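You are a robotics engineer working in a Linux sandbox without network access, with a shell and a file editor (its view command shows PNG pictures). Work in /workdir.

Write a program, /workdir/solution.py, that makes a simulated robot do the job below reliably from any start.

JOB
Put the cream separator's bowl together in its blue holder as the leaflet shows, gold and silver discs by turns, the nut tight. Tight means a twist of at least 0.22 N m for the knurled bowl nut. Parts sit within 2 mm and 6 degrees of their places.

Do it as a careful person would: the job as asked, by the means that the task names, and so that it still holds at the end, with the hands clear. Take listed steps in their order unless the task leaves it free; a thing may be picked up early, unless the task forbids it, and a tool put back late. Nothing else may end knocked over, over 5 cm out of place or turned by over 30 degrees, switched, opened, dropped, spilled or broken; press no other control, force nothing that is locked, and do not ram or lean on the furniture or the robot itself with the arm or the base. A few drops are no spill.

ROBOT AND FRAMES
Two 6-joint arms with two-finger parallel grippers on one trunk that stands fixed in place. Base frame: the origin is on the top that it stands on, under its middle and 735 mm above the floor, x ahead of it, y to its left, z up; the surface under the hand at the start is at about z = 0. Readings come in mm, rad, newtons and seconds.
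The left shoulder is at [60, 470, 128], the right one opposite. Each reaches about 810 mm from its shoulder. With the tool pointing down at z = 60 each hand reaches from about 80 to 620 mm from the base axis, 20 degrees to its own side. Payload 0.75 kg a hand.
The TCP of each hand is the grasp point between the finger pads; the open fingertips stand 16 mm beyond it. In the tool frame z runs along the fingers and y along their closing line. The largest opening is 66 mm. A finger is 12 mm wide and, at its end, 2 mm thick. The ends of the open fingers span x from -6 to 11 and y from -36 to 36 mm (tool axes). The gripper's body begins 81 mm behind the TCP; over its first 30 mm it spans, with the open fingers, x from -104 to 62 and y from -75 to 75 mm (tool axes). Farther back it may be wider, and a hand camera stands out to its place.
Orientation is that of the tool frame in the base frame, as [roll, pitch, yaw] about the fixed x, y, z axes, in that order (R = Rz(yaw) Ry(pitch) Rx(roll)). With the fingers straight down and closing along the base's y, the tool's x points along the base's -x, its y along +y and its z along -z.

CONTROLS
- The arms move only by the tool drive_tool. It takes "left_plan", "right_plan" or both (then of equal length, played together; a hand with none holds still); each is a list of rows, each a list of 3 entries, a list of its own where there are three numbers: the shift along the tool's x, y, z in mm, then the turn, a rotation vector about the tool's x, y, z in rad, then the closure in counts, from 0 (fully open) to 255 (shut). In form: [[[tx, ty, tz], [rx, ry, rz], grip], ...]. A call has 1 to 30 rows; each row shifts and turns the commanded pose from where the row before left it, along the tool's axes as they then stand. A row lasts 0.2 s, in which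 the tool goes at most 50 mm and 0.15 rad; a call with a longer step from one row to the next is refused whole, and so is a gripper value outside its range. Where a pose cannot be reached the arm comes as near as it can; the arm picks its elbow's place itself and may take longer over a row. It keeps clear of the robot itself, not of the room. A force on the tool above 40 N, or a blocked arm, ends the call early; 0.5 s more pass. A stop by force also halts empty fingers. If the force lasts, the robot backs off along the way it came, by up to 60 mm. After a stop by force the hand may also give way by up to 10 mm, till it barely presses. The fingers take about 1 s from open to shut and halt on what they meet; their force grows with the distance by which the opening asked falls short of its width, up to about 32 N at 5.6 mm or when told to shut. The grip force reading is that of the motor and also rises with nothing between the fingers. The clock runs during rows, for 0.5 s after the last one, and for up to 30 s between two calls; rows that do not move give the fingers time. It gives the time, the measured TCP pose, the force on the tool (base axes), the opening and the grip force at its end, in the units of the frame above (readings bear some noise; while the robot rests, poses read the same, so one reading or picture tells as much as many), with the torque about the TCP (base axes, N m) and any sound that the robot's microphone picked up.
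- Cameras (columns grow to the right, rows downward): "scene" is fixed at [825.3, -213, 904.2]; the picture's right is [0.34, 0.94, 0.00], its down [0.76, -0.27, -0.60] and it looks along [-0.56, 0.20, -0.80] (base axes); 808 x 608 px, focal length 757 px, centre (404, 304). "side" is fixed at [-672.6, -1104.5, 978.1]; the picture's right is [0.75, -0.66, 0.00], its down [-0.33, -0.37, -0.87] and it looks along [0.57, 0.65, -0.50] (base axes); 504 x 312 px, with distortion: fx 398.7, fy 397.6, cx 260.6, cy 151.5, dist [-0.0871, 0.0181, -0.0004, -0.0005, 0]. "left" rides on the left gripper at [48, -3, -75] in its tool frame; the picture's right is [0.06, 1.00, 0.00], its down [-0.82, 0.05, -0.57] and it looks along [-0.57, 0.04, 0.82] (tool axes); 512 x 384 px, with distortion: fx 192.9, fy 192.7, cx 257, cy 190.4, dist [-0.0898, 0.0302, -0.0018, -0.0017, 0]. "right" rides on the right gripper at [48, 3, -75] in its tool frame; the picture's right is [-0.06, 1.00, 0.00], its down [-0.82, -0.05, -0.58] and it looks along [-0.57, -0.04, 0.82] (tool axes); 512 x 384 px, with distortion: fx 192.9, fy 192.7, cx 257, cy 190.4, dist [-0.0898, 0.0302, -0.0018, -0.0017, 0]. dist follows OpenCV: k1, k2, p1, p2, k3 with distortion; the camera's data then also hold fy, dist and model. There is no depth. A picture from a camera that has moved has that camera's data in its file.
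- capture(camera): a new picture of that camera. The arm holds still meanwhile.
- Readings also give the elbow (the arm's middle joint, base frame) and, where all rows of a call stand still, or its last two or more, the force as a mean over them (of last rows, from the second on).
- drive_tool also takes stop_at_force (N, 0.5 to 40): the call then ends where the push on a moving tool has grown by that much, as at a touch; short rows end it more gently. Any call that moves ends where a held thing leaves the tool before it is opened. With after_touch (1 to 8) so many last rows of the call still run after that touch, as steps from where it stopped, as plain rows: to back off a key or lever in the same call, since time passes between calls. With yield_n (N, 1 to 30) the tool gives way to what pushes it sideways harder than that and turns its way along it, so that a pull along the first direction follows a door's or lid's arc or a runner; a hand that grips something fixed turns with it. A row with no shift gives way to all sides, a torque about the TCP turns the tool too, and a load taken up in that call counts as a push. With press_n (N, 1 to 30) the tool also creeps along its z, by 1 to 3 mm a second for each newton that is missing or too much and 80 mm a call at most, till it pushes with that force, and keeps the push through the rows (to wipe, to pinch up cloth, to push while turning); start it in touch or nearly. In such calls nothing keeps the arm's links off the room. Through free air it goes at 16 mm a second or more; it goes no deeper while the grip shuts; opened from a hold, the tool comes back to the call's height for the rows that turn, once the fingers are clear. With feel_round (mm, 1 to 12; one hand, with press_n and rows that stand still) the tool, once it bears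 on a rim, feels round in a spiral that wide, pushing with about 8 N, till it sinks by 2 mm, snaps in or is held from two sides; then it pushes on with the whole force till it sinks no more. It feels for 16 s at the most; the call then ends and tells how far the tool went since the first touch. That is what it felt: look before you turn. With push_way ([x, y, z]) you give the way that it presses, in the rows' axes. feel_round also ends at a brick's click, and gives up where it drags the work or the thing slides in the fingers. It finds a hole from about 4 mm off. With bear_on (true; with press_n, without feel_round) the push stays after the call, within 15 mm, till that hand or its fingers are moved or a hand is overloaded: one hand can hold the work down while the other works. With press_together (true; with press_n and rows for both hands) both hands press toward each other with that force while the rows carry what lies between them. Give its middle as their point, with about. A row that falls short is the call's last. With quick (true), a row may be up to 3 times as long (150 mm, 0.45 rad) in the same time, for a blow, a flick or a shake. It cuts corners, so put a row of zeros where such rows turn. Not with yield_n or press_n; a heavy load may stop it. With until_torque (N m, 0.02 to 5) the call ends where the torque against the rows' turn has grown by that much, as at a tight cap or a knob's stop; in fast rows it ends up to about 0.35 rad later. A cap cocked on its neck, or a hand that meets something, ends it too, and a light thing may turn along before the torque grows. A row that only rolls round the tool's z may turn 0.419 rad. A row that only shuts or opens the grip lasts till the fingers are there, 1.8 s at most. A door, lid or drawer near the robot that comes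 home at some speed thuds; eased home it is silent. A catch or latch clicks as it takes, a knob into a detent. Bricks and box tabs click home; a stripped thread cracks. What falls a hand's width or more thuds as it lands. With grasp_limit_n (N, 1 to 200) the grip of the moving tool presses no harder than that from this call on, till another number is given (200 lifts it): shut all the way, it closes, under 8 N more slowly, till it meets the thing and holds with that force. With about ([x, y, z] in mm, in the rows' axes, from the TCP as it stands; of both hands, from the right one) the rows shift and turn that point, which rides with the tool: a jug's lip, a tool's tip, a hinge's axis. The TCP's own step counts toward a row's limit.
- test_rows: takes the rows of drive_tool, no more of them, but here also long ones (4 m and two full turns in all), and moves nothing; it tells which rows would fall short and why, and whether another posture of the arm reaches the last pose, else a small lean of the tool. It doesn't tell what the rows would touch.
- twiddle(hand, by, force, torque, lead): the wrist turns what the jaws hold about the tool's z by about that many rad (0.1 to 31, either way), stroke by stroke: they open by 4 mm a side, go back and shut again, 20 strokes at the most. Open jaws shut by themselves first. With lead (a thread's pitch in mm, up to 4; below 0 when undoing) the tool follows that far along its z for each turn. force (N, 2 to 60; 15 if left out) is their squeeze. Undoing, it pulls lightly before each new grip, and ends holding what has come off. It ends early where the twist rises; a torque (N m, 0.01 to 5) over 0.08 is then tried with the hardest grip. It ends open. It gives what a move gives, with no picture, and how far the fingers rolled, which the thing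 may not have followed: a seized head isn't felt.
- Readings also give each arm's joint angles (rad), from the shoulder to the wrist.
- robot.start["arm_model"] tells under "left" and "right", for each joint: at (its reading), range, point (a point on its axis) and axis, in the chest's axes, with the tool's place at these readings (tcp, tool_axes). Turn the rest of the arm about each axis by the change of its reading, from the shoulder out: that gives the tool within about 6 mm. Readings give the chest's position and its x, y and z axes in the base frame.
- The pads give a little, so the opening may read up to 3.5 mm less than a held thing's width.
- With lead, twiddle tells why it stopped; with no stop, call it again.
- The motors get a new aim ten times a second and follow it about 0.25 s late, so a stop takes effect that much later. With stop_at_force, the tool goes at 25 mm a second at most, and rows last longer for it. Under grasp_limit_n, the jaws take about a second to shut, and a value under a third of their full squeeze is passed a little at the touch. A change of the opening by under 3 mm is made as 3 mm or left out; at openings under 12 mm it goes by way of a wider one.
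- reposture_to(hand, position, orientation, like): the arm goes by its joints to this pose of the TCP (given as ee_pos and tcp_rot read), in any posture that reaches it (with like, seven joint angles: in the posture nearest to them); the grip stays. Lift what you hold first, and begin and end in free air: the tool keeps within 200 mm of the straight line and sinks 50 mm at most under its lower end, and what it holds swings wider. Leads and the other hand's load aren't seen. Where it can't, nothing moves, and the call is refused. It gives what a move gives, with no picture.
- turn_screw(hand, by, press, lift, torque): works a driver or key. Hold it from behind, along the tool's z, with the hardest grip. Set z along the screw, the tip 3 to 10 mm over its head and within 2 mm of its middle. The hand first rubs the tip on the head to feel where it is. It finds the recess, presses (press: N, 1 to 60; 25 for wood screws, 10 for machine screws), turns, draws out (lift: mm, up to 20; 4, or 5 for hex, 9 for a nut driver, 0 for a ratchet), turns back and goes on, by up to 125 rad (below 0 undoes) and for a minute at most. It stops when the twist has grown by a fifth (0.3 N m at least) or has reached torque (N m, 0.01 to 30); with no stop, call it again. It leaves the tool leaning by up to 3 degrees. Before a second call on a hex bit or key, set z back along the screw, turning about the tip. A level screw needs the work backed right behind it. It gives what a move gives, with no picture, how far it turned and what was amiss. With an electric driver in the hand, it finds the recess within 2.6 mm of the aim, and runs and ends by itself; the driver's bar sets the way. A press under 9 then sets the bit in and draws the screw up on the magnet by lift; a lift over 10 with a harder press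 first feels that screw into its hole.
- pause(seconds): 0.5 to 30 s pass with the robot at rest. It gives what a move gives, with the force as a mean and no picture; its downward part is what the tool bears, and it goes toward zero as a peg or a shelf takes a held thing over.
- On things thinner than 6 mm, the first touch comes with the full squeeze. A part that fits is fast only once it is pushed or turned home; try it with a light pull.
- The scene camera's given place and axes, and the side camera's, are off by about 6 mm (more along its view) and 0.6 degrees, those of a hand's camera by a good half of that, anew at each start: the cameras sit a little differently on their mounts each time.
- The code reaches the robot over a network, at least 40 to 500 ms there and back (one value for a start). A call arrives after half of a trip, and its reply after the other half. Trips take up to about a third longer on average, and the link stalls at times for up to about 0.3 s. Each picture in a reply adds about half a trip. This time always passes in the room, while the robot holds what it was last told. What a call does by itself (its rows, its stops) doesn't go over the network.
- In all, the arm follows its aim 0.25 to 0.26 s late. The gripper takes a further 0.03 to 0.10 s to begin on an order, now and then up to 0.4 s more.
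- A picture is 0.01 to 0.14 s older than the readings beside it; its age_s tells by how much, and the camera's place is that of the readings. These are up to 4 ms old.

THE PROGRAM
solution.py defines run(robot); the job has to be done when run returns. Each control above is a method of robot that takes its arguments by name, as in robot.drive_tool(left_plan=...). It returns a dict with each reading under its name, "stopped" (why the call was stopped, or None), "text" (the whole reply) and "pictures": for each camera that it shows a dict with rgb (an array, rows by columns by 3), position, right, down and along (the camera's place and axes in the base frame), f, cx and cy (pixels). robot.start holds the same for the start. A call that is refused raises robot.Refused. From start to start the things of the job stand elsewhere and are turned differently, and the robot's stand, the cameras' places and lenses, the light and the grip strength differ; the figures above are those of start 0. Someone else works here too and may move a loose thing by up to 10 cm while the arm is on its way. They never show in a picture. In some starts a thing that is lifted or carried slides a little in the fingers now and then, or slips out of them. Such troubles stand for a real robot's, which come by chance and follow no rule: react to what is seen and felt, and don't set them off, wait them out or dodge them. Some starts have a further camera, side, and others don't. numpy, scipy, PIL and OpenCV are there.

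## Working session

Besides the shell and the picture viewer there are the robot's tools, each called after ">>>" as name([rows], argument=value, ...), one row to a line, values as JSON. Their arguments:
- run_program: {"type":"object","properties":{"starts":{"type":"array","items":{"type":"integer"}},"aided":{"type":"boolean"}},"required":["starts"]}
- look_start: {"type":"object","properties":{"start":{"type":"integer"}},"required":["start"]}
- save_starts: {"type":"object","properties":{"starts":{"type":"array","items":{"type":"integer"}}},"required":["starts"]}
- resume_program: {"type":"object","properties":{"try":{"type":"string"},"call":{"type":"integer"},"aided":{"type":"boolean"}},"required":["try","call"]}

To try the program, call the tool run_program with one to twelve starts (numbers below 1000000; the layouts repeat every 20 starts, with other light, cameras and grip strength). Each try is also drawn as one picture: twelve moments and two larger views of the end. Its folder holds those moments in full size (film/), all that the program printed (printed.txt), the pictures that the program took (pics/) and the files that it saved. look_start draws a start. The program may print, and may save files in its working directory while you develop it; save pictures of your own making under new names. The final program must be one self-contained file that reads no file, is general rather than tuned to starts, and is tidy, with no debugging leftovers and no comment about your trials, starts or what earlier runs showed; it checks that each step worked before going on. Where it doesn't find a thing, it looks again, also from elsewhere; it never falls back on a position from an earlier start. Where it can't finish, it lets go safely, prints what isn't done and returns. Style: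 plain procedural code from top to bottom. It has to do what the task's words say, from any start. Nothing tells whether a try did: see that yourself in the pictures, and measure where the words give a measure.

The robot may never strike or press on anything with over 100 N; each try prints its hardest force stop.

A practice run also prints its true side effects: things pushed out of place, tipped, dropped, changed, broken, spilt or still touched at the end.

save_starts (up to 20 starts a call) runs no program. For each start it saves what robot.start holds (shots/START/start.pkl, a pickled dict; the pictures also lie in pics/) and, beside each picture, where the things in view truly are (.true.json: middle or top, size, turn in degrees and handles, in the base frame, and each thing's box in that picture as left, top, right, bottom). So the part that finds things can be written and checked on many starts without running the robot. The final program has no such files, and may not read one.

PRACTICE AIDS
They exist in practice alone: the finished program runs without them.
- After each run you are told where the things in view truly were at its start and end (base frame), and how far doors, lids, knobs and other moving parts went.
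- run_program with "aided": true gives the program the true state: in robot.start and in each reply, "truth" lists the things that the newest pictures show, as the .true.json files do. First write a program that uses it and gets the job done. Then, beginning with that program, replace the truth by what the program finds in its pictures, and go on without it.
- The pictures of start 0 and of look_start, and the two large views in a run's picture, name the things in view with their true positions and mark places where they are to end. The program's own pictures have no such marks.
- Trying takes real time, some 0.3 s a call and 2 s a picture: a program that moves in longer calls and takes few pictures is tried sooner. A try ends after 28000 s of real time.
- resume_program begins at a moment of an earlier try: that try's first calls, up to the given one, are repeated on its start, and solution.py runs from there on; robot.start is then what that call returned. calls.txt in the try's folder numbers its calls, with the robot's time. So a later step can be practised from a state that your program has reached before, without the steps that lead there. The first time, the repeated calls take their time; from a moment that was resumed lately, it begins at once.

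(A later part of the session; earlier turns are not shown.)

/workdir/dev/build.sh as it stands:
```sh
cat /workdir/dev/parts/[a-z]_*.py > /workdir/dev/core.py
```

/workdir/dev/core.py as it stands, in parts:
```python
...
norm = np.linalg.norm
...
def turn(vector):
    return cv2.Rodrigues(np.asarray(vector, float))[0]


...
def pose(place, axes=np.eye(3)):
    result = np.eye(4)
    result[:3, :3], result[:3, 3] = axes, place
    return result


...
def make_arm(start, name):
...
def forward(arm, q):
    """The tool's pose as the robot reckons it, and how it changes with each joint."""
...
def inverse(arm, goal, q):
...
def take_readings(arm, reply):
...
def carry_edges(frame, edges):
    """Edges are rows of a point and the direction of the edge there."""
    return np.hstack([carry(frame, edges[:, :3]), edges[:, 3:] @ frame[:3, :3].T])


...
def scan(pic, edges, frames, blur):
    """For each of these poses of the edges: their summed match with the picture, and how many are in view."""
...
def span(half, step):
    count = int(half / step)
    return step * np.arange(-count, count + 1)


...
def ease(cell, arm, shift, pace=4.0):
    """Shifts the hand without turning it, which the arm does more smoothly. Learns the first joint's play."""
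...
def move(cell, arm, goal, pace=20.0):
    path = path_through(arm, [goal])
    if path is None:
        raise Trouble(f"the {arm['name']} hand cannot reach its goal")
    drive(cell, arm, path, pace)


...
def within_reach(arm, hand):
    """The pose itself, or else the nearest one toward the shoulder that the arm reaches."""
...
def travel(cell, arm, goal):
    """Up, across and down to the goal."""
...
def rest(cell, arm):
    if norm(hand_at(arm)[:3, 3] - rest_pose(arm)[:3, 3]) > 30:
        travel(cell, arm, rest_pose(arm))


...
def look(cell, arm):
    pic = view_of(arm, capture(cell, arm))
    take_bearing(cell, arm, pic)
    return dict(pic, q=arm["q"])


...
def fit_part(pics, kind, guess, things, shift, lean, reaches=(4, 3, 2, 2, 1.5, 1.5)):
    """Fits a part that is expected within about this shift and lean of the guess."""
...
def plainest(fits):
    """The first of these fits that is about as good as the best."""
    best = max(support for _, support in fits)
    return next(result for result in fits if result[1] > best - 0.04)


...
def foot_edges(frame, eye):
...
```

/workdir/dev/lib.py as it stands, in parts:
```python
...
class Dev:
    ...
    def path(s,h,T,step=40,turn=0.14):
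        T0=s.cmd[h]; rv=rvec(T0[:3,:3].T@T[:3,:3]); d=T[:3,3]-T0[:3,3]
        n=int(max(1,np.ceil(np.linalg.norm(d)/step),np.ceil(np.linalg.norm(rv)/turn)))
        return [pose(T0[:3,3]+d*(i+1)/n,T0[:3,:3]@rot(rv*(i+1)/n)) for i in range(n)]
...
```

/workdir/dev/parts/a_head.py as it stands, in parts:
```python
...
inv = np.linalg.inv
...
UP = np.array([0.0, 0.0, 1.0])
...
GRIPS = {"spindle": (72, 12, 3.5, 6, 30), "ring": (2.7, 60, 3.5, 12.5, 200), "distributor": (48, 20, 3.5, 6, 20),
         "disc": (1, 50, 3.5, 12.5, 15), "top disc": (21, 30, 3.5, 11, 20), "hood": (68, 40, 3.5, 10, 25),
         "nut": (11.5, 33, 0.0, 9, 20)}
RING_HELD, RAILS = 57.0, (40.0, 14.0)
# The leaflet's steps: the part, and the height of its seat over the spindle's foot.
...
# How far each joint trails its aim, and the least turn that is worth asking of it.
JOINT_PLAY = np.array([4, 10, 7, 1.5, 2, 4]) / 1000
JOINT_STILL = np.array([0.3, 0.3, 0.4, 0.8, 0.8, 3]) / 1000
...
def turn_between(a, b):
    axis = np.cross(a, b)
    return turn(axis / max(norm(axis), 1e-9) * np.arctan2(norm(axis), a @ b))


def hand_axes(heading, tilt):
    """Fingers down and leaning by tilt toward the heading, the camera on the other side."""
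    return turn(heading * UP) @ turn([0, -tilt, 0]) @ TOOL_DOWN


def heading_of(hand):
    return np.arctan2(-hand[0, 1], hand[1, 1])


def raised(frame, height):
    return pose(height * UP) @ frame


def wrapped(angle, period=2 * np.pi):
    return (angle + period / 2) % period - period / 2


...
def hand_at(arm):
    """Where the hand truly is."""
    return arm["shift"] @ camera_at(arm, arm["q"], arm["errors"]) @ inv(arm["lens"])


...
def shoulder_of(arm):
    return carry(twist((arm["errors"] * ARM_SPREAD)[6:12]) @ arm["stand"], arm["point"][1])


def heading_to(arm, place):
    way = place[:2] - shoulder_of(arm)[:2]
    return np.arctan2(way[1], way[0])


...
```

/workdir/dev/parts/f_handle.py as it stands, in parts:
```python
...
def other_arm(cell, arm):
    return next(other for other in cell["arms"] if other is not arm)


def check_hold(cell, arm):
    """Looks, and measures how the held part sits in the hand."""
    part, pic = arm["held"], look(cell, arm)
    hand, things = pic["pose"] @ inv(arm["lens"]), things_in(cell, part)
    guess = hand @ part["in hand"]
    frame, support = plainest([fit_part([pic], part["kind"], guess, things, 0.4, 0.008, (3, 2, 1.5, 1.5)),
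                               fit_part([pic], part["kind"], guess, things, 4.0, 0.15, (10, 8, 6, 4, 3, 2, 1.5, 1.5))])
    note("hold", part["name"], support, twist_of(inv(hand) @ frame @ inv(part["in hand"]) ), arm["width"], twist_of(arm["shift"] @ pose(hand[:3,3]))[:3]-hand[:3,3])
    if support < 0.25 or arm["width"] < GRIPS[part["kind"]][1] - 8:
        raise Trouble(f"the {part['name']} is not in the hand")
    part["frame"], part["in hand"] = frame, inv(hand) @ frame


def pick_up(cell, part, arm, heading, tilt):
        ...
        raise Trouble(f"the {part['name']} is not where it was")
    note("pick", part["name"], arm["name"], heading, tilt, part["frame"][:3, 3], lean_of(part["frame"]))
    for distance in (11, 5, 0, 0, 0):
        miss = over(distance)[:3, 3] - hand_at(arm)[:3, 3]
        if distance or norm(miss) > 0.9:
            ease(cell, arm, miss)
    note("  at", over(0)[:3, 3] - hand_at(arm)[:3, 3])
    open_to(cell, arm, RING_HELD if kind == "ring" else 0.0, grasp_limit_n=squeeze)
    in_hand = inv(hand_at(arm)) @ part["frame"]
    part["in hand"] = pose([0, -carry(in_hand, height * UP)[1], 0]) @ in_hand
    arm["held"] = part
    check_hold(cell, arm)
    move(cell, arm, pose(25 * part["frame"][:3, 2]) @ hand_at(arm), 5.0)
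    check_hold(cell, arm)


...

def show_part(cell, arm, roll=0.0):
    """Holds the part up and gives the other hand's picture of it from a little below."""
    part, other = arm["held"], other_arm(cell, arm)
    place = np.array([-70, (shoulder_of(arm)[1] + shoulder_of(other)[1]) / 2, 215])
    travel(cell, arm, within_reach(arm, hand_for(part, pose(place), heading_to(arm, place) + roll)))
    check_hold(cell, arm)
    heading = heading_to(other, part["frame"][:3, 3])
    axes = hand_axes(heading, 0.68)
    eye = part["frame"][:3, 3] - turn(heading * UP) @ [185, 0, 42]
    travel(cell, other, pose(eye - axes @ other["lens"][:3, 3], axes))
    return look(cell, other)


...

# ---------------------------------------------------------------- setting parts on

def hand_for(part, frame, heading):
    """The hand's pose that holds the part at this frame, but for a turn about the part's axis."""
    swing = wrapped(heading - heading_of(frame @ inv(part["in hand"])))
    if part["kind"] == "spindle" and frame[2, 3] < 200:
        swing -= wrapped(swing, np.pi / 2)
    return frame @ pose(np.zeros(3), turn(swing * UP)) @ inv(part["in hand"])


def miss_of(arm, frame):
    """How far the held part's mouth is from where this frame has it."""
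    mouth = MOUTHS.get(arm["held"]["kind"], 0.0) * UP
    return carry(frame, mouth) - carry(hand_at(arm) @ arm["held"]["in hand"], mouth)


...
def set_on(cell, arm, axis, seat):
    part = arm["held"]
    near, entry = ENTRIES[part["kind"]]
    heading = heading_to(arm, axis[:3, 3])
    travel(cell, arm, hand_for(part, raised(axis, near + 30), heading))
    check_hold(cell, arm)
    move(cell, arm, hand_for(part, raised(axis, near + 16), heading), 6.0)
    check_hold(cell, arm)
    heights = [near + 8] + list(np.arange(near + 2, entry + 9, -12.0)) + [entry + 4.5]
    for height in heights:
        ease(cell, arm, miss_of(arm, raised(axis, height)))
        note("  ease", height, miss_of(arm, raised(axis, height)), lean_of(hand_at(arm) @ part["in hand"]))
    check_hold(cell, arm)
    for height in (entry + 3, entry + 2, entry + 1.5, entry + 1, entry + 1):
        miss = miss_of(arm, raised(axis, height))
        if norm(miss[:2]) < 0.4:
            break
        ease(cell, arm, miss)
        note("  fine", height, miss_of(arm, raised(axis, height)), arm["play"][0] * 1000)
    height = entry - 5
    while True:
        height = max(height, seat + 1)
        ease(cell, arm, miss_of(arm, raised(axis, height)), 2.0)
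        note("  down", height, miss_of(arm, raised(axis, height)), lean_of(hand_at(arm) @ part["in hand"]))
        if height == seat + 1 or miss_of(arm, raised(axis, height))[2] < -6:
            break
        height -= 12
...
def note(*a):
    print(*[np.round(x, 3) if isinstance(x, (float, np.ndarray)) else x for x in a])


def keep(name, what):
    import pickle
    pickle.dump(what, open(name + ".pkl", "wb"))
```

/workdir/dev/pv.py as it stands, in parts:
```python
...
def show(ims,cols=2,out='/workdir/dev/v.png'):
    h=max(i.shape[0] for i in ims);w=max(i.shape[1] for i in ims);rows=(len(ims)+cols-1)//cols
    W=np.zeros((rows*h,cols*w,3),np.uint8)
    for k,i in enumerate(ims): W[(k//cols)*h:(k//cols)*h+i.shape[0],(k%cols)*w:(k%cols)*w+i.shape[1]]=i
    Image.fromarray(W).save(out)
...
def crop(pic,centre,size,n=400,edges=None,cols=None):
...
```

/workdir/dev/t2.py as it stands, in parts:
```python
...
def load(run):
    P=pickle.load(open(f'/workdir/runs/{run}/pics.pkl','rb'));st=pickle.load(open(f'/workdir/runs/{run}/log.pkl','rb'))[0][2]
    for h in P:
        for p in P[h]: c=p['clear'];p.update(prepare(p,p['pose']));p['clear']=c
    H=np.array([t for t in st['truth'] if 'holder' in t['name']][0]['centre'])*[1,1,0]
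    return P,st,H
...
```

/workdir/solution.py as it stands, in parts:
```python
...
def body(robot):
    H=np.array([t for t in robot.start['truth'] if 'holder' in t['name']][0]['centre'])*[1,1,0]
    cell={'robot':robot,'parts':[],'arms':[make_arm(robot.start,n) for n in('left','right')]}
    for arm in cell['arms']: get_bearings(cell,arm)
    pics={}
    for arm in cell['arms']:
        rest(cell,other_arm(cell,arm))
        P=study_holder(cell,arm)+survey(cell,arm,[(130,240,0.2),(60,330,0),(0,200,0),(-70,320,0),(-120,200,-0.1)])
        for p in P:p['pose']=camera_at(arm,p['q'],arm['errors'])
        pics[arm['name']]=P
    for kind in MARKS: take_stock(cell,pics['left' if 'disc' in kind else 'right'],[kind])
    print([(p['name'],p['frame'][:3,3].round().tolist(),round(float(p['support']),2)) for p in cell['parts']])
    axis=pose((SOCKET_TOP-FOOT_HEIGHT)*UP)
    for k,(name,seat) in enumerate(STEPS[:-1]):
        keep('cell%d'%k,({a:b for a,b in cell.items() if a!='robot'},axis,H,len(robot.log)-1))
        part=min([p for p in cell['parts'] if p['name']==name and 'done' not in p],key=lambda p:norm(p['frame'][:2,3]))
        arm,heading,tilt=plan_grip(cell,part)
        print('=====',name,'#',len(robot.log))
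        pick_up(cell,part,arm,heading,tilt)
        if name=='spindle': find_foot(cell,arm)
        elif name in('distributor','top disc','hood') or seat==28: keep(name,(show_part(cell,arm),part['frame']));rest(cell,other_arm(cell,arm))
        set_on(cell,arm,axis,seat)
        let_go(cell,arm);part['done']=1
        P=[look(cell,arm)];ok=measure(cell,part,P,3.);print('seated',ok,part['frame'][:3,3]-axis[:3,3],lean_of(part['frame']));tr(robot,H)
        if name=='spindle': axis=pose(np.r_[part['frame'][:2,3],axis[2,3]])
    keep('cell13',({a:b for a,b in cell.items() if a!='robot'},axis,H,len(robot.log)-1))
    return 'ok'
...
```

```bash
cd /workdir; cat runs/009_start0/out.txt | cut -c1-260 | head -40; ls runs/009_start0/pics | tail -4
```

```text
[('ring', [80.0, -275.0, 19.0], 0.86), ('top disc', [95.0, 340.0, 26.0], 0.91), ('spindle', [129.0, -162.0, 9.0], 0.82), ('hood', [-74.0, -406.0, 9.0], 0.69), ('gold disc', [5.0, 255.0, 26.0], 0.93), ('gold disc', [95.0, 170.0, 26.0], 0.93), ('gold disc', [95.
===== spindle # 43
pick spindle right 0.681 0.24 [ 129.27 -161.81    8.63] 0.0
  at [0.99 0.6  2.21]
hold spindle 0.84104687 [-0.28 -0.1  -0.41 -0.    0.    0.  ] 11.3 [ 0.32 -0.11  0.21]
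hold spindle 0.8321995 [ 0.02 -0.    0.03  0.   -0.01 -0.  ] 11.3 [ 0.09 -0.03  0.08]
hold spindle 0.81061053 [ 0.06  0.01  0.07 -0.   -0.    0.  ] 11.3 [ 0.18 -0.28  0.43]
foot 0.7276827 [0.08 0.46 1.41] [0.39 0.41 0.43 0.45 0.45 0.45 0.5  0.44 0.36 0.26 0.18 0.12 0.13 0.13 0.29 0.29 0.43 0.44 0.46 0.49 0.51 0.49 0.49 0.41 0.42 0.42 0.4 ]
hold spindle 0.87834597 [-0.04  0.04 -0.09  0.    0.   -0.  ] 11.3 [0.27 0.07 0.23]
hold spindle 0.86355615 [ 0.04 -0.01 -0.04 -0.   -0.    0.  ] 11.3 [-0.04 -0.12 -0.08]
  ease 19 [-0.9   0.1  -0.42] 0.003
  ease 15.5 [-0.61  1.06 -0.42] 0.001
hold spindle 0.89451337 [-0.01 -0.    0.04  0.    0.   -0.  ] 11.3 [ 0.39 -0.17  0.07]
  fine 14 [-1.58 -0.2  -1.91] 4.457
  fine 13 [0.15 0.29 2.17] 4.457
  down 6 [-0.3  -0.39 -4.71] 0.008
  down 1.0 [-0.83 -1.31 -9.55] 0.025
  feel 10.749 [-1.23 -2.17]
hold spindle 0.9060898 [-0.06 -0.13 -0.09 -0.01  0.01  0.  ] 11.3 [0.28 0.07 0.42]
seated True [ 0.24  1.24 10.53] 0.00033057646596471225
   TRUE #77 [('wl spindle', [0.0, 1.0], [39.0, 148.0], 0, 131.0)]
===== ring # 78
pick ring right 0.34 0.08 [  79.99 -275.09   18.85] 0.0
  at [0.43 0.04 0.63]
hold ring 0.84090906 [ 0.26 -0.4   3.63 -0.01 -0.08  0.  ] 57.3 [0. 0. 0.]
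hold ring 0.32674155 [-2.32 -1.21  7.61 -0.05  0.26 -0.  ] 56.9 [0. 0. 0.]
hold ring 0.06736797 [ 0.04 -0.04  0.05 -0.    0.    0.  ] 56.9 [ 0.03  0.05 -0.11]
Traceback (most recent call last):
  File "/workdir/dev/wrap.py", line 26, in main
    try: msg=body(rec)
             ~~~~^^^^^
  File "solution.py", line 28, in body
    set_on(cell,arm,axis,seat)
    ~~~~~~^^^^^^^^^^^^^^^^^^^^
  File "/workdir/dev/core.py", line 1131, in set_on
    check_hold(cell, arm)
    ~~~~~~~~~~^^^^^^^^^^^
  File "/workdir/dev/core.py", line 1023, in check_hold
    raise Trouble(f"the {part['name']} is not in the hand")
core.Trouble: the ring is not in the hand
107_right.json
107_right.png
109_right.json
109_right.png
```

```bash
cd /workdir; ls runs/009_start0/pics/*png | tail -6 | tr '\n' ' '; python3 -c "
import sys,glob; sys.path.insert(0,'dev')
from pv import *
F=sorted(glob.glob('runs/009_start0/pics/*right.png'))[-4:-1]
ims=[cv2.resize(np.array(Image.open(k).convert('RGB'))[60:280,150:370],None,fx=2,fy=2,interpolation=cv2.INTER_CUBIC) for k in F]
for r in ('008','009'):
  pic,frame=pickle.load(open('runs/%s_start0/foot.pkl'%r,'rb'))
  ims.append(crop(pic,frame[:3,3]+[0,0,8],30,440,[carry_edges(frame,foot_edges(frame,pic['pose'][:3,3]))[::2]] if r=='008' else None))
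ims.append(cv2.resize(pic['rgb'],(440,330)))
show(ims,3)
"
```

```text
runs/009_start0/pics/094_right.png runs/009_start0/pics/096_right.png runs/009_start0/pics/099_right.png runs/009_start0/pics/104_right.png runs/009_start0/pics/107_right.png runs/009_start0/pics/109_right.png 
```

View /workdir/dev/v.png

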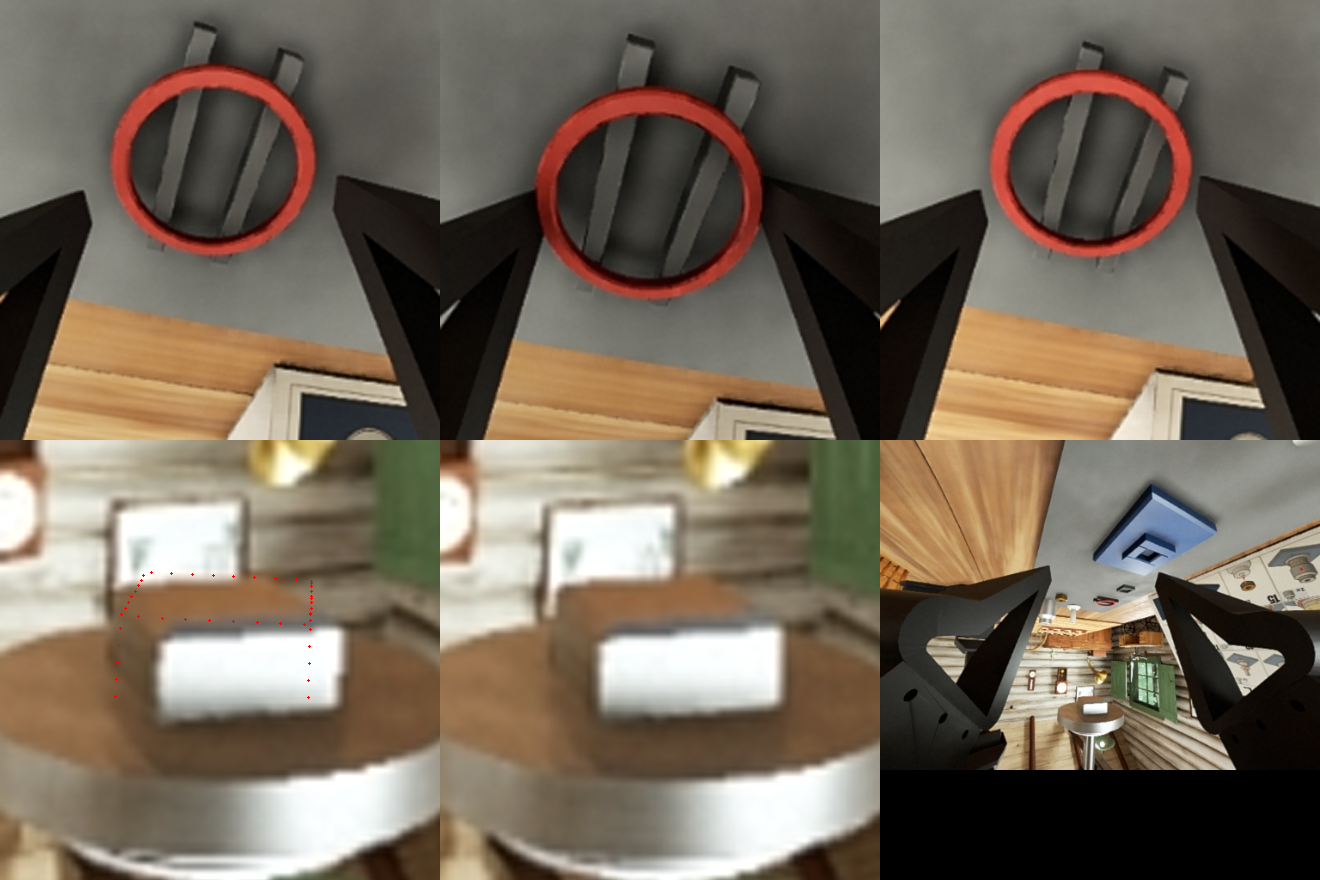

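```bash
cd /workdir; cat > dev/an2.py <<'E'
import sys,pickle; sys.path.insert(0,'/workdir/dev')
from core import *
np.set_printoptions(precision=1,suppress=True,linewidth=200)
def trace(run,name):
    L=pickle.load(open(f'/workdir/runs/{run}/log.pkl','rb'))
    arm=make_arm(L[0][2],name);cmd=forward(arm,arm['q'])[0];qa=arm['q'].copy();out=[]
    for i,(m,k,r) in enumerate(L):
        if m=='drive_tool' and name+'_plan' in k:
            q0=arm['q'].copy();qa0=qa.copy();rot=0
            for t,w,g in k[name+'_plan']:
                cmd=cmd@pose(t,turn(w));rot+=norm(w);q=inverse(arm,cmd,qa);qa=qa if q is None else q
            take_readings(arm,r);out.append((i,rot,qa-qa0,arm['q']-q0,qa-arm['q'],arm['q'].copy(),r['time_s'],r[name+'_ft_force']))
    return arm,out
if __name__=='__main__':
    arm,out=trace(sys.argv[1],sys.argv[2])
    for i,rot,da,dq,lag,q,t,f in out:
        if int(sys.argv[3])<=i<=int(sys.argv[4]): print(i,'R' if rot else 't',1000*da[:5],1000*dq[:5],'lag',1000*lag,f)
E
python3 dev/an2.py 009_start0 right 44 90
```

```text
45 R [ -4.6  14.3  77.4   1.3 -93.1] [ -9.3  16.1  67.6   6.3 -90.1] lag [-4.9  0.7 17.8 -4.4 -9.4 -2.6] [0.2, 2.3, 3.1]
47 t [  6.9  16.   67.9  -2.6 -83.8] [ -0.1  13.6  73.2  -0.5 -86.8] lag [ 2.1  3.  12.5 -6.5 -6.4  5.6] [0.9, 0.7, 3.3]
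48 t [  3.3   8.    6.6  -1.1 -14.5] [  0.9   2.3  14.   -1.2 -16.2] lag [ 4.6  8.7  5.2 -6.4 -4.7  5. ] [2.2, 0.2, 3.5]
49 t [  2.7  10.9   1.6  -0.9 -12.4] [  1.6  15.8  -0.4  -0.4 -12.4] lag [ 5.7  3.8  7.1 -6.9 -4.6  6.5] [-0.5, -0.8, 2.6]
50 t [ 1.2 -3.3 -1.3 -0.3  4.7] [ 1.2 -0.8  1.7 -0.1 -0.9] lag [ 5.7  1.3  4.1 -7.1  0.9  7.5] [-0.4, -2.0, 0.8]
51 t [-0.1 -2.4 -3.1  0.1  5.5] [ 0.   0.3 -1.   0.5  7.7] lag [ 5.6 -1.4  2.  -7.5 -1.2  7.4] [-1.8, -2.6, 0.4]
52 t [0. 0. 0. 0. 0.] [ 0.6 -0.   0.1 -2.  -1.9] lag [ 5.  -1.4  1.9 -5.6  0.7  4.9] [-1.1, -3.0, 0.4]
54 R [  0.3 -26.4 -47.9   0.2  69.6] [  1.8  -0.1 -38.2  -3.9  73.6] lag [  3.5 -27.7  -7.9  -1.5  -3.3   3.7] [1.0, -1.5, -6.8]
56 R [ 495.2   47.4 -702.   -10.3  649.3] [ 497.8   17.9 -695.   -16.9  644.2] lag [  0.9   1.9 -14.9   5.2   1.8   0.3] [-4.7, -14.3, -11.6]
61 R [-172.1  141.1  243.1  181.7 -324.9] [-165.9  180.7  212.5  177.9 -314.1] lag [ -5.4 -37.8  15.7   9.   -9.  -12.5] [10.2, 16.2, 0.5]
63 R [ -8.1 -19.1  62.3   5.3 -51.2] [ -4.9 -18.8  61.8   5.2 -51.2] lag [ -8.5 -38.   16.2   9.1  -9.1  -4.8] [8.9, 15.5, 0.4]
65 t [ -3.4   1.1  23.6   1.5 -23.9] [ -5.6   0.2  23.9   3.1 -24.5] lag [ -6.3 -37.1  15.9   7.5  -8.5  -2.6] [6.9, 11.9, -0.8]
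66 t [  7.   -1.2  15.1  -0.9 -14.8] [  0.4  -2.   14.9  -1.6 -11.8] lag [  0.4 -36.3  16.1   8.2 -11.5   0.6] [9.7, 14.1, 0.7]
68 t [ 2.7  4.5 -1.3 -0.4 -3.6] [-0.1 -0.7  2.3  1.3 -7.4] lag [  3.2 -31.1  12.5   6.5  -7.7   2.4] [8.1, 11.1, 0.0]
69 t [  2.4  -3.4  15.6   0.  -12.5] [  2.2  -0.8  18.1   0.3 -14.6] lag [  3.4 -33.7  10.    6.2  -5.6   3.4] [8.8, 13.6, -0.3]
70 t [  0.1   3.5  10.1   0.6 -13.4] [ 0.4 -2.2  4.7 -0.8 -7.5] lag [  3.1 -28.   15.4   7.5 -11.5   1. ] [8.9, 12.5, 2.1]
71 t [  0.2   2.7  27.9   1.4 -30.2] [ -0.1 -15.5  29.6   1.6 -31.2] lag [  3.4  -9.9  13.7   7.3 -10.5  -3.5] [6.4, 8.9, 6.4]
72 t [ 0.   1.2  6.3  0.4 -7.4] [-0.1 -0.1  0.1  0.7 -3.5] lag [  3.5  -8.5  19.9   7.  -14.4  -4.5] [4.3, 6.4, 6.6]
74 t [0. 0. 0. 0. 0.] [ 0.6  1.1  0.3  3.1 -5.6] lag [ 2.9 -9.6 19.5  3.9 -8.8 -3.1] [2.4, 3.9, 3.8]
75 R [ -0.5 -34.8 -91.9  -0.3  87. ] [  1.  -18.9 -63.    3.5  78.7] lag [  1.4 -25.5  -9.4   0.1  -0.5   4.7] [-0.3, -0.3, -3.5]
76 t [0. 0. 0. 0. 0.] [-0.4 -1.3 -6.6 -5.6  2.6] lag [  1.8 -24.2  -2.8   5.8  -3.1   4.6] [2.8, 5.1, -1.4]
78 R [-479.6 -357.8  816.3 -155.3 -318.6] [-478.3 -385.5  806.9 -144.2 -321.6] lag [ 0.5  3.5  6.6 -5.4 -0.1 10.8] [1.2, 0.4, 3.3]
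80 R [ 18.4  54.1  36.3 -44.4 -71.8] [ 13.7  52.8  29.9 -37.3 -64.4] lag [  5.2   4.8  13.  -12.5  -7.5  11.7] [1.5, 0.1, 2.8]
82 t [  1.7  16.4   8.7  -0.9 -25. ] [  0.6  17.3  10.5  -1.  -28.8] lag [  6.4   3.9  11.1 -12.4  -3.7  13. ] [1.8, -0.5, 3.7]
83 t [  0.9  10.7   4.4  -0.6 -15. ] [  2.1   9.9   4.7  -2.1 -16.3] lag [  5.1   4.7  10.8 -10.8  -2.5  14. ] [1.9, -0.9, 3.3]
84 t [ -8.7   8.5   7.4   0.3 -16.2] [ -0.3   9.8   7.8   0.3 -15.6] lag [ -3.4   3.4  10.4 -10.8  -3.1   5.6] [0.4, 2.0, 3.1]
85 t [0. 0. 0. 0. 0.] [ 0.1 -0.4  3.8 -0.1 -3.4] lag [ -3.5   3.8   6.6 -10.7   0.3   5.3] [1.3, 1.6, 3.0]
87 R [  1.6 -68.7 -31.4   1.3  71.1] [ -0.6 -49.5 -11.7  -4.   67.8] lag [ -1.3 -15.3 -13.1  -5.4   3.7   3.9] [0.9, -0.6, -4.4]
89 R [ 551.9  336.5 -654.7  -55.6  172.4] [ 552.   321.7 -677.1  -62.2  175.3] lag [-1.4 -0.4  9.3  1.2  0.8 -1.2] [0.4, 1.5, 4.1]
```

```bash
cd /workdir; python3 - <<'E'
import re
p='dev/parts/f_handle.py';s=open(p).read()
a=s.index('def show_part');b=s.index('# ---------------------------------------------------------------- setting parts on')
s=s[:a]+'''def show_part(cell, arm, roll):
    """Holds the part up, its underside leaning toward the other hand, and gives that hand's picture of it."""
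    part, other = arm["held"], other_arm(cell, arm)
    place = np.array([-70, (shoulder_of(arm)[1] + shoulder_of(other)[1]) / 2, 205])
    heading = heading_to(other, place)
    frame = pose(place, turn(turn(heading * UP) @ [0, 0.55, 0]))
    travel(cell, arm, within_reach(arm, hand_for(part, frame, heading_to(arm, place) + roll)))
    check_hold(cell, arm)
    axes = hand_axes(heading, 0.68)
    eye = part["frame"][:3, 3] - turn(heading * UP) @ [145, 0, 25]
    travel(cell, other, pose(eye - axes @ other["lens"][:3, 3], axes))
    pic = look(cell, other)
    move(cell, other, pose(turn(heading * UP) @ [-70, 0, 0]) @ hand_at(other))
    return pic


def find_foot(cell, arm):
    """Finds how the held spindle's square foot is turned."""
    part, turns, scores = arm["held"], span(np.pi / 4, 0.01), 0
    for roll in (-0.3, 0.3):
        pic = show_part(cell, arm, roll)
        frame, support = fit_part([pic], "spindle", part["frame"], [], 3.0, 0.01, (8, 6, 4, 3, 2, 1.5, 1.5))
        frames = [frame @ pose(np.zeros(3), turn(angle * UP)) for angle in turns]
        totals = [scan(pic, foot_edges(turned, pic["pose"][:3, 3]), turned[None], 0.5)[0][0] for turned in frames]
        scores = scores + np.array(totals)
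        note("foot", support, frame[:3, 3] - part["frame"][:3, 3], turns[np.argmax(totals)], np.array(totals)[::6].round())
        keep("foot%+.1f" % roll, (pic, frame))
    part["in hand"] = part["in hand"] @ pose(np.zeros(3), turn(turns[np.argmax(scores)] * UP))
    rest(cell, other_arm(cell, arm))


'''+s[b:]
a=s.index('def hand_for');b=s.index('def miss_of')
s=s[:a]+'''def hand_for(part, frame, heading, pitch=1e-6):
    """The hand's pose that holds the part at this frame, turned about its axis by steps of pitch to the heading."""
    swing = wrapped(heading - heading_of(frame @ inv(part["in hand"])))
    return frame @ pose(np.zeros(3), turn((swing - wrapped(swing, pitch)) * UP)) @ inv(part["in hand"])


'''+s[b:]
s=s.replace('''    travel(cell, arm, hand_for(part, raised(axis, near + 30), heading))
    check_hold(cell, arm)
    move(cell, arm, hand_for(part, raised(axis, near + 16), heading), 6.0)''','''    pitch = np.pi / 2 if part["kind"] == "spindle" else 1e-6
    travel(cell, arm, hand_for(part, raised(axis, near + 30), heading, pitch))
    check_hold(cell, arm)
    move(cell, arm, hand_for(part, raised(axis, near + 16), heading, pitch), 6.0)''')
s=s.replace('''    for height in (entry + 3, entry + 2, entry + 1.5, entry + 1, entry + 1):
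        miss = miss_of(arm, raised(axis, height))
        if norm(miss[:2]) < 0.4:
            break
        ease(cell, arm, miss)
''','''    for height in entry + np.linspace(4, 2, 6):
        miss = miss_of(arm, raised(axis, height))
        if norm(miss[:2]) < 0.4:
            break
        ease(cell, arm, np.maximum(miss, [-9, -9, -1]))
''')
s=s.replace("[entry + 4.5]","[entry + 5.5]")
a=s.index('    guess = hand @ part["in hand"]');b=s.index('    note("hold"')
s=s[:a]+'''    squash = np.diag([1, min(1, (arm["width"] + PAD_GIVE) / 60) if part["kind"] == "ring" else 1, 1, 1])
    guess = hand @ part["in hand"] @ squash
    frame, support = plainest([fit_part([pic], part["kind"], guess, things, 0.4, 0.008, (3, 2, 1.5, 1.5)),
                               fit_part([pic], part["kind"], guess, things, 4.0, 0.15, (10, 8, 6, 4, 3, 2, 1.5, 1.5))])
    frame = frame @ inv(squash)
'''+s[b:]
s=s.replace('''    in_hand = inv(hand_at(arm)) @ part["frame"]
''','''    in_hand = inv(hand_at(arm)) @ pose(part["frame"][:3, 3], turn_between(UP, part["frame"][:3, 2]) @ turn(heading * UP))
''')
s=s.replace('support < 0.25 or arm["width"] < GRIPS[part["kind"]][1] - 8','support < 0.35 or arm["width"] < GRIPS[part["kind"]][1] - 9')
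open(p,'w').write(s)
p='dev/parts/a_head.py';s=open(p).read()
s=s.replace('''RING_HELD, RAILS = 57.0, (40.0, 14.0)''','''RING_HELD, RAILS, PAD_GIVE = 53.0, (40.0, 14.0), 2.2''')
s=s.replace("np.array([4, 10, 7, 1.5, 2, 4])","np.array([5, 10, 7, 1.5, 2, 4])")
open(p,'w').write(s)
s=open('solution.py').read()
s=s.replace("show_part(cell,arm)","show_part(cell,arm,0.)")
open('solution.py','w').write(s)
E
sh dev/build.sh
```

```text
(no output)
```

>>> run_program(starts=[0], aided=true)

```text
start 0: the program ran to its end; ended at 163 s after 97 calls; force stops 0; side effects: none; picture: runs/010_start0/film.png
truly, at the start (base frame, mm): bowl spindle middle [464.0, -147.0, 64.0], turned 66.0 degrees; sealing ring middle [415.0, -260.0, 22.0], turned -90.0 degrees; milk distributor middle [353.0, -391.0, 39.0], turned -34.0 degrees; pipped disc middle [340.0, 270.0, 32.0], turned -90.0 degrees; plain disc middle [250.0, 185.0, 32.0], turned -90.0 degrees; pipped disc middle [250.0, 355.0, 32.0], turned -90.0 degrees; plain disc middle [340.0, 185.0, 32.0], turned -90.0 degrees; pipped disc middle [430.0, 270.0, 32.0], turned -90.0 degrees; plain disc middle [340.0, 355.0, 32.0], turned -90.0 degrees; pipped disc middle [430.0, 185.0, 32.0], turned -90.0 degrees; plain disc middle [250.0, 270.0, 32.0], turned -90.0 degrees; necked top disc middle [430.0, 355.0, 39.0], turned -90.0 degrees; bowl hood middle [261.0, -390.0, 46.0], turned 38.0 degrees; knurled bowl nut middle [285.0, -295.0, 18.0], turned -90.0 degrees; separator bowl holder middle [335.0, 15.0, 24.0], turned -90.0 degrees; separator parts board middle [345.0, 15.0, 20.0], turned -90.0 degrees
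truly, at the end (base frame, mm): bowl spindle middle [335.0, 15.0, 83.0], turned 90.0 degrees; sealing ring middle [414.0, -265.0, 22.0], turned -89.0 degrees; milk distributor middle [353.0, -391.0, 39.0], turned -34.0 degrees; pipped disc middle [340.0, 270.0, 32.0], turned -90.0 degrees; plain disc middle [250.0, 185.0, 32.0], turned -90.0 degrees; pipped disc middle [250.0, 355.0, 32.0], turned -90.0 degrees; plain disc middle [340.0, 185.0, 32.0], turned -90.0 degrees; pipped disc middle [430.0, 270.0, 32.0], turned -90.0 degrees; plain disc middle [340.0, 355.0, 32.0], turned -90.0 degrees; pipped disc middle [430.0, 185.0, 32.0], turned -90.0 degrees; plain disc middle [250.0, 270.0, 32.0], turned -90.0 degrees; necked top disc middle [430.0, 355.0, 39.0], turned -90.0 degrees; bowl hood middle [261.0, -390.0, 46.0], turned 38.0 degrees; knurled bowl nut middle [285.0, -295.0, 18.0], turned -90.0 degrees; separator bowl holder middle [335.0, 15.0, 24.0], turned -90.0 degrees; separator parts board middle [345.0, 15.0, 20.0], turned -90.0 degrees
EXC core.Trouble: the ring is not in the hand calls 98 cpu 55
```

```bash
cd /workdir; tail -n +2 runs/010_start0/out.txt | cut -c1-220 | head -120
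```

```text
===== spindle # 43
pick spindle right 0.682 0.24 [ 129.28 -161.85    8.69] 0.0
  at [ 0.47 -0.09  0.56]
hold spindle 0.8464914 [ 0.08  0.01 -0.14  0.01  0.   -0.  ] 11.3 [ 0.01 -0.09  0.07]
hold spindle 0.83394367 [ 0.08 -0.07 -0.03 -0.01 -0.01  0.  ] 11.3 [0.14 0.03 0.12]
hold spindle 0.8900198 [-0.05  0.    0.06  0.    0.   -0.  ] 11.3 [-0.06 -0.66  0.05]
foot 0.8015425 [-0.09 -0.05  0.35] 0.52 [18. 17. 13.  7.  7. -1. -3. -4. -4. -3. -1.  1.  5. 15. 19. 23. 31. 37. 39. 40. 45. 53. 49. 43. 32. 28. 23.]
hold spindle 0.90359175 [-0.02  0.   -0.01 -0.    0.    0.  ] 11.3 [-0.32 -0.84  0.02]
foot 0.8248698 [0.83 0.54 1.  ] 0.45 [28. 21. 20. 15. 14. 15.  8.  5.  6. 10. 12. 13. 16. 19. 23. 22. 29. 33. 38. 50. 49. 51. 46. 44. 35. 27. 28.]
hold spindle 0.8741494 [ 0.08  0.01  0.14 -0.    0.    0.  ] 11.3 [ 0.18 -0.16  0.07]
hold spindle 0.849156 [-0.02 -0.01  0.03 -0.    0.    0.  ] 11.3 [ 0.46 -0.08  0.15]
  ease 19 [0.82 1.   3.04] 0.006
  ease 16.5 [0.72 1.1  0.54] 0.006
hold spindle 0.8732886 [ 0.06  0.03 -0.06  0.   -0.   -0.  ] 11.3 [ 0.32 -0.16 -0.05]
  fine 15.0 [ 0.51  0.73 -2.49] 5.359
  fine 14.6 [ 0.3   0.62 -2.99] 5.359
  fine 14.2 [-0.19  0.22 -2.29] 5.359
  down 6 [-1.7  -3.77 -4.72] 0.009
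  down 1.0 [-3.24 -4.97 -9.2 ] 0.032
  feel 10.171 [-3.19 -4.94]
hold spindle 0.8696638 [-0.11 -0.16 -0.1  -0.01  0.02  0.  ] 11.3 [ 0.28 -0.03  0.03]
seated False [ 1.84  3.98 10.46] 0.021406958459953142
   TRUE #84 [('wl spindle', [0.0, 0.0], [28.0, 137.0], 0, 90.0)]
===== ring # 85
pick ring right 0.34 0.08 [  79.8  -275.11   19.01] 0.0
  at [0.55 2.2  3.06]
hold ring 0.9 [-0.01 -0.36  2.54 -0.01 -0.06  0.  ] 53.2 [0. 0. 0.]
hold ring 0.31296083 [-1.76 -1.65  4.68 -0.06  0.28 -0.02] 53.0 [0. 0. 0.]
Traceback (most recent call last):
  File "/workdir/dev/wrap.py", line 26, in main
    try: msg=body(rec)
             ~~~~^^^^^
  File "solution.py", line 25, in body
    pick_up(cell,part,arm,heading,tilt)
    ~~~~~~~^^^^^^^^^^^^^^^^^^^^^^^^^^^^
  File "/workdir/dev/core.py", line 1057, in pick_up
    check_hold(cell, arm)
    ~~~~~~~~~~^^^^^^^^^^^
  File "/workdir/dev/core.py", line 1025, in check_hold
    raise Trouble(f"the {part['name']} is not in the hand")
core.Trouble: the ring is not in the hand
```

```bash
cd /workdir; python3 - <<'E'
import sys,glob; sys.path.insert(0,'dev')
from pv import *
L=pickle.load(open('runs/010_start0/log.pkl','rb'))
for i,(m,k,r) in enumerate(L):
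    if i>68:
        t=[(t['centre'],t['yaw'],t['tilt'],t['foot_top_z']) for t in r.get('truth') or [] if t['name'] in(('bowl spindle',) if i<86 else ('sealing ring',))]
        print(i,m[:5],r.get('right_ee_pos'),r.get('right_width'),r.get('right_finger_force'),r.get('right_ft_force'),t)
F=sorted(glob.glob('runs/010_start0/pics/*right.png'))[-3:]
ims=[cv2.resize(np.array(Image.open(k).convert('RGB'))[60:280,150:370],None,fx=2,fy=2,interpolation=cv2.INTER_CUBIC) for k in F]
for r,a in (('-0.3',.52),('+0.3',.45)):
  pic,frame=pickle.load(open('runs/010_start0/foot%s.pkl'%r,'rb'));frame=frame@pose([0,0,0],turn(a*UP))
  ims.append(crop(pic,frame[:3,3]+[0,0,8],40,440,[carry_edges(frame,foot_edges(frame,pic['pose'][:3,3]))[::2]]))
ims.append(crop(pic,frame[:3,3]+[0,0,8],40,440))
show(ims,3)
E
```

```text
69 drive [334.0, 23.0, 136.8] 11.3 31.7 [3.1, 6.2, 1.0] [([334.0, 16.0, 113.0], 87.0, 1, [58.0, 168.0])]
70 captu None None None None [([334.0, 16.0, 113.0], 87.0, 1, [58.0, 168.0])]
71 drive [333.7, 20.8, 122.4] 11.3 32.5 [4.3, 8.2, 0.0] [([334.0, 14.0, 99.0], 87.0, 0, [44.0, 153.0])]
72 drive [333.8, 20.7, 122.4] 11.3 32.1 [-0.8, -2.3, -3.0] [([334.0, 14.0, 99.0], 87.0, 0, [44.0, 153.0])]
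73 captu None None None None [([334.0, 14.0, 99.0], 87.0, 0, [44.0, 153.0])]
74 drive [334.1, 21.0, 124.1] 11.3 32.4 [-6.8, -10.8, -5.4] [([334.0, 14.0, 101.0], 87.0, 0, [46.0, 155.0])]
75 drive [334.3, 21.1, 124.2] 11.3 32.2 [-4.7, -9.4, -4.1] [([334.0, 14.0, 101.0], 87.0, 0, [46.0, 155.0])]
76 drive [334.8, 21.5, 123.1] 11.3 32.0 [-7.1, -11.6, -2.9] [([335.0, 15.0, 100.0], 87.0, 0, [45.0, 154.0])]
77 drive [335.8, 24.7, 117.4] 11.3 31.8 [2.1, 3.3, 1.6] [([336.0, 18.0, 94.0], 86.0, 1, [39.0, 149.0])]
78 drive [336.3, 24.4, 117.0] 11.3 32.1 [4.2, 6.5, 11.4] [([337.0, 18.0, 93.0], 87.0, 1, [38.0, 148.0])]
79 drive [336.1, 23.9, 117.0] 11.3 31.5 [3.6, 6.9, 11.3] [([337.0, 17.0, 93.0], 87.0, 1, [38.0, 149.0])]
80 captu None None None None [([337.0, 17.0, 93.0], 87.0, 1, [38.0, 149.0])]
81 drive [334.3, 21.3, 108.4] 26.3 0.0 [-1.3, -2.5, 1.0] [([335.0, 15.0, 83.0], 90.0, 0, [28.0, 137.0])]
82 drive [335.5, 22.6, 134.5] 26.3 0.1 [-0.2, 0.2, -4.5] [([335.0, 15.0, 83.0], 90.0, 0, [28.0, 137.0])]
83 drive [335.8, 22.6, 137.0] 66.0 0.1 [-1.0, 0.1, -4.2] [([335.0, 15.0, 83.0], 90.0, 0, [28.0, 137.0])]
84 captu None None None None [([335.0, 15.0, 83.0], 90.0, 0, [28.0, 137.0])]
85 drive [417.5, -255.8, 82.4] 66.0 0.0 [1.0, 1.2, 3.6] [([335.0, 15.0, 83.0], 90.0, 0, [28.0, 137.0])]
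86 captu None None None None [([415.0, -260.0, 22.0], -90.0, 0, [19.0, 24.0])]
87 drive [414.7, -255.4, 52.6] 66.0 0.0 [1.3, 0.4, 3.0] [([415.0, -260.0, 22.0], -90.0, 0, [19.0, 24.0])]
88 captu None None None None [([415.0, -260.0, 22.0], -90.0, 0, [19.0, 24.0])]
89 drive [416.1, -255.1, 45.3] 66.0 0.0 [0.2, 0.8, 2.8] [([415.0, -260.0, 22.0], -90.0, 0, [19.0, 24.0])]
90 drive [419.4, -257.6, 39.1] 66.0 0.0 [-0.7, 1.2, 2.3] [([415.0, -260.0, 22.0], -90.0, 0, [19.0, 24.0])]
91 drive [417.8, -258.7, 35.8] 66.0 0.0 [0.9, -1.4, 3.7] [([415.0, -260.0, 22.0], -90.0, 0, [19.0, 24.0])]
92 drive [416.0, -256.2, 34.9] 66.0 0.0 [2.2, -0.3, 2.7] [([415.0, -260.0, 22.0], -90.0, 0, [19.0, 24.0])]
93 drive [416.9, -259.2, 31.9] 66.0 0.0 [-4.3, -2.0, 0.8] [([415.0, -260.0, 22.0], -90.0, 0, [19.0, 24.0])]
94 drive [415.7, -260.1, 31.6] 53.2 0.1 [-6.3, -2.9, 0.9] [([415.0, -263.0, 22.0], -90.0, 0, [19.0, 24.0])]
95 captu None None None None [([415.0, -263.0, 22.0], -90.0, 0, [19.0, 24.0])]
96 drive [413.5, -262.5, 51.5] 53.0 0.0 [0.7, 0.6, -5.2] [([414.0, -265.0, 22.0], -89.0, 0, [19.0, 24.0])]
97 captu None None None None [([414.0, -265.0, 22.0], -89.0, 0, [19.0, 24.0])]
```

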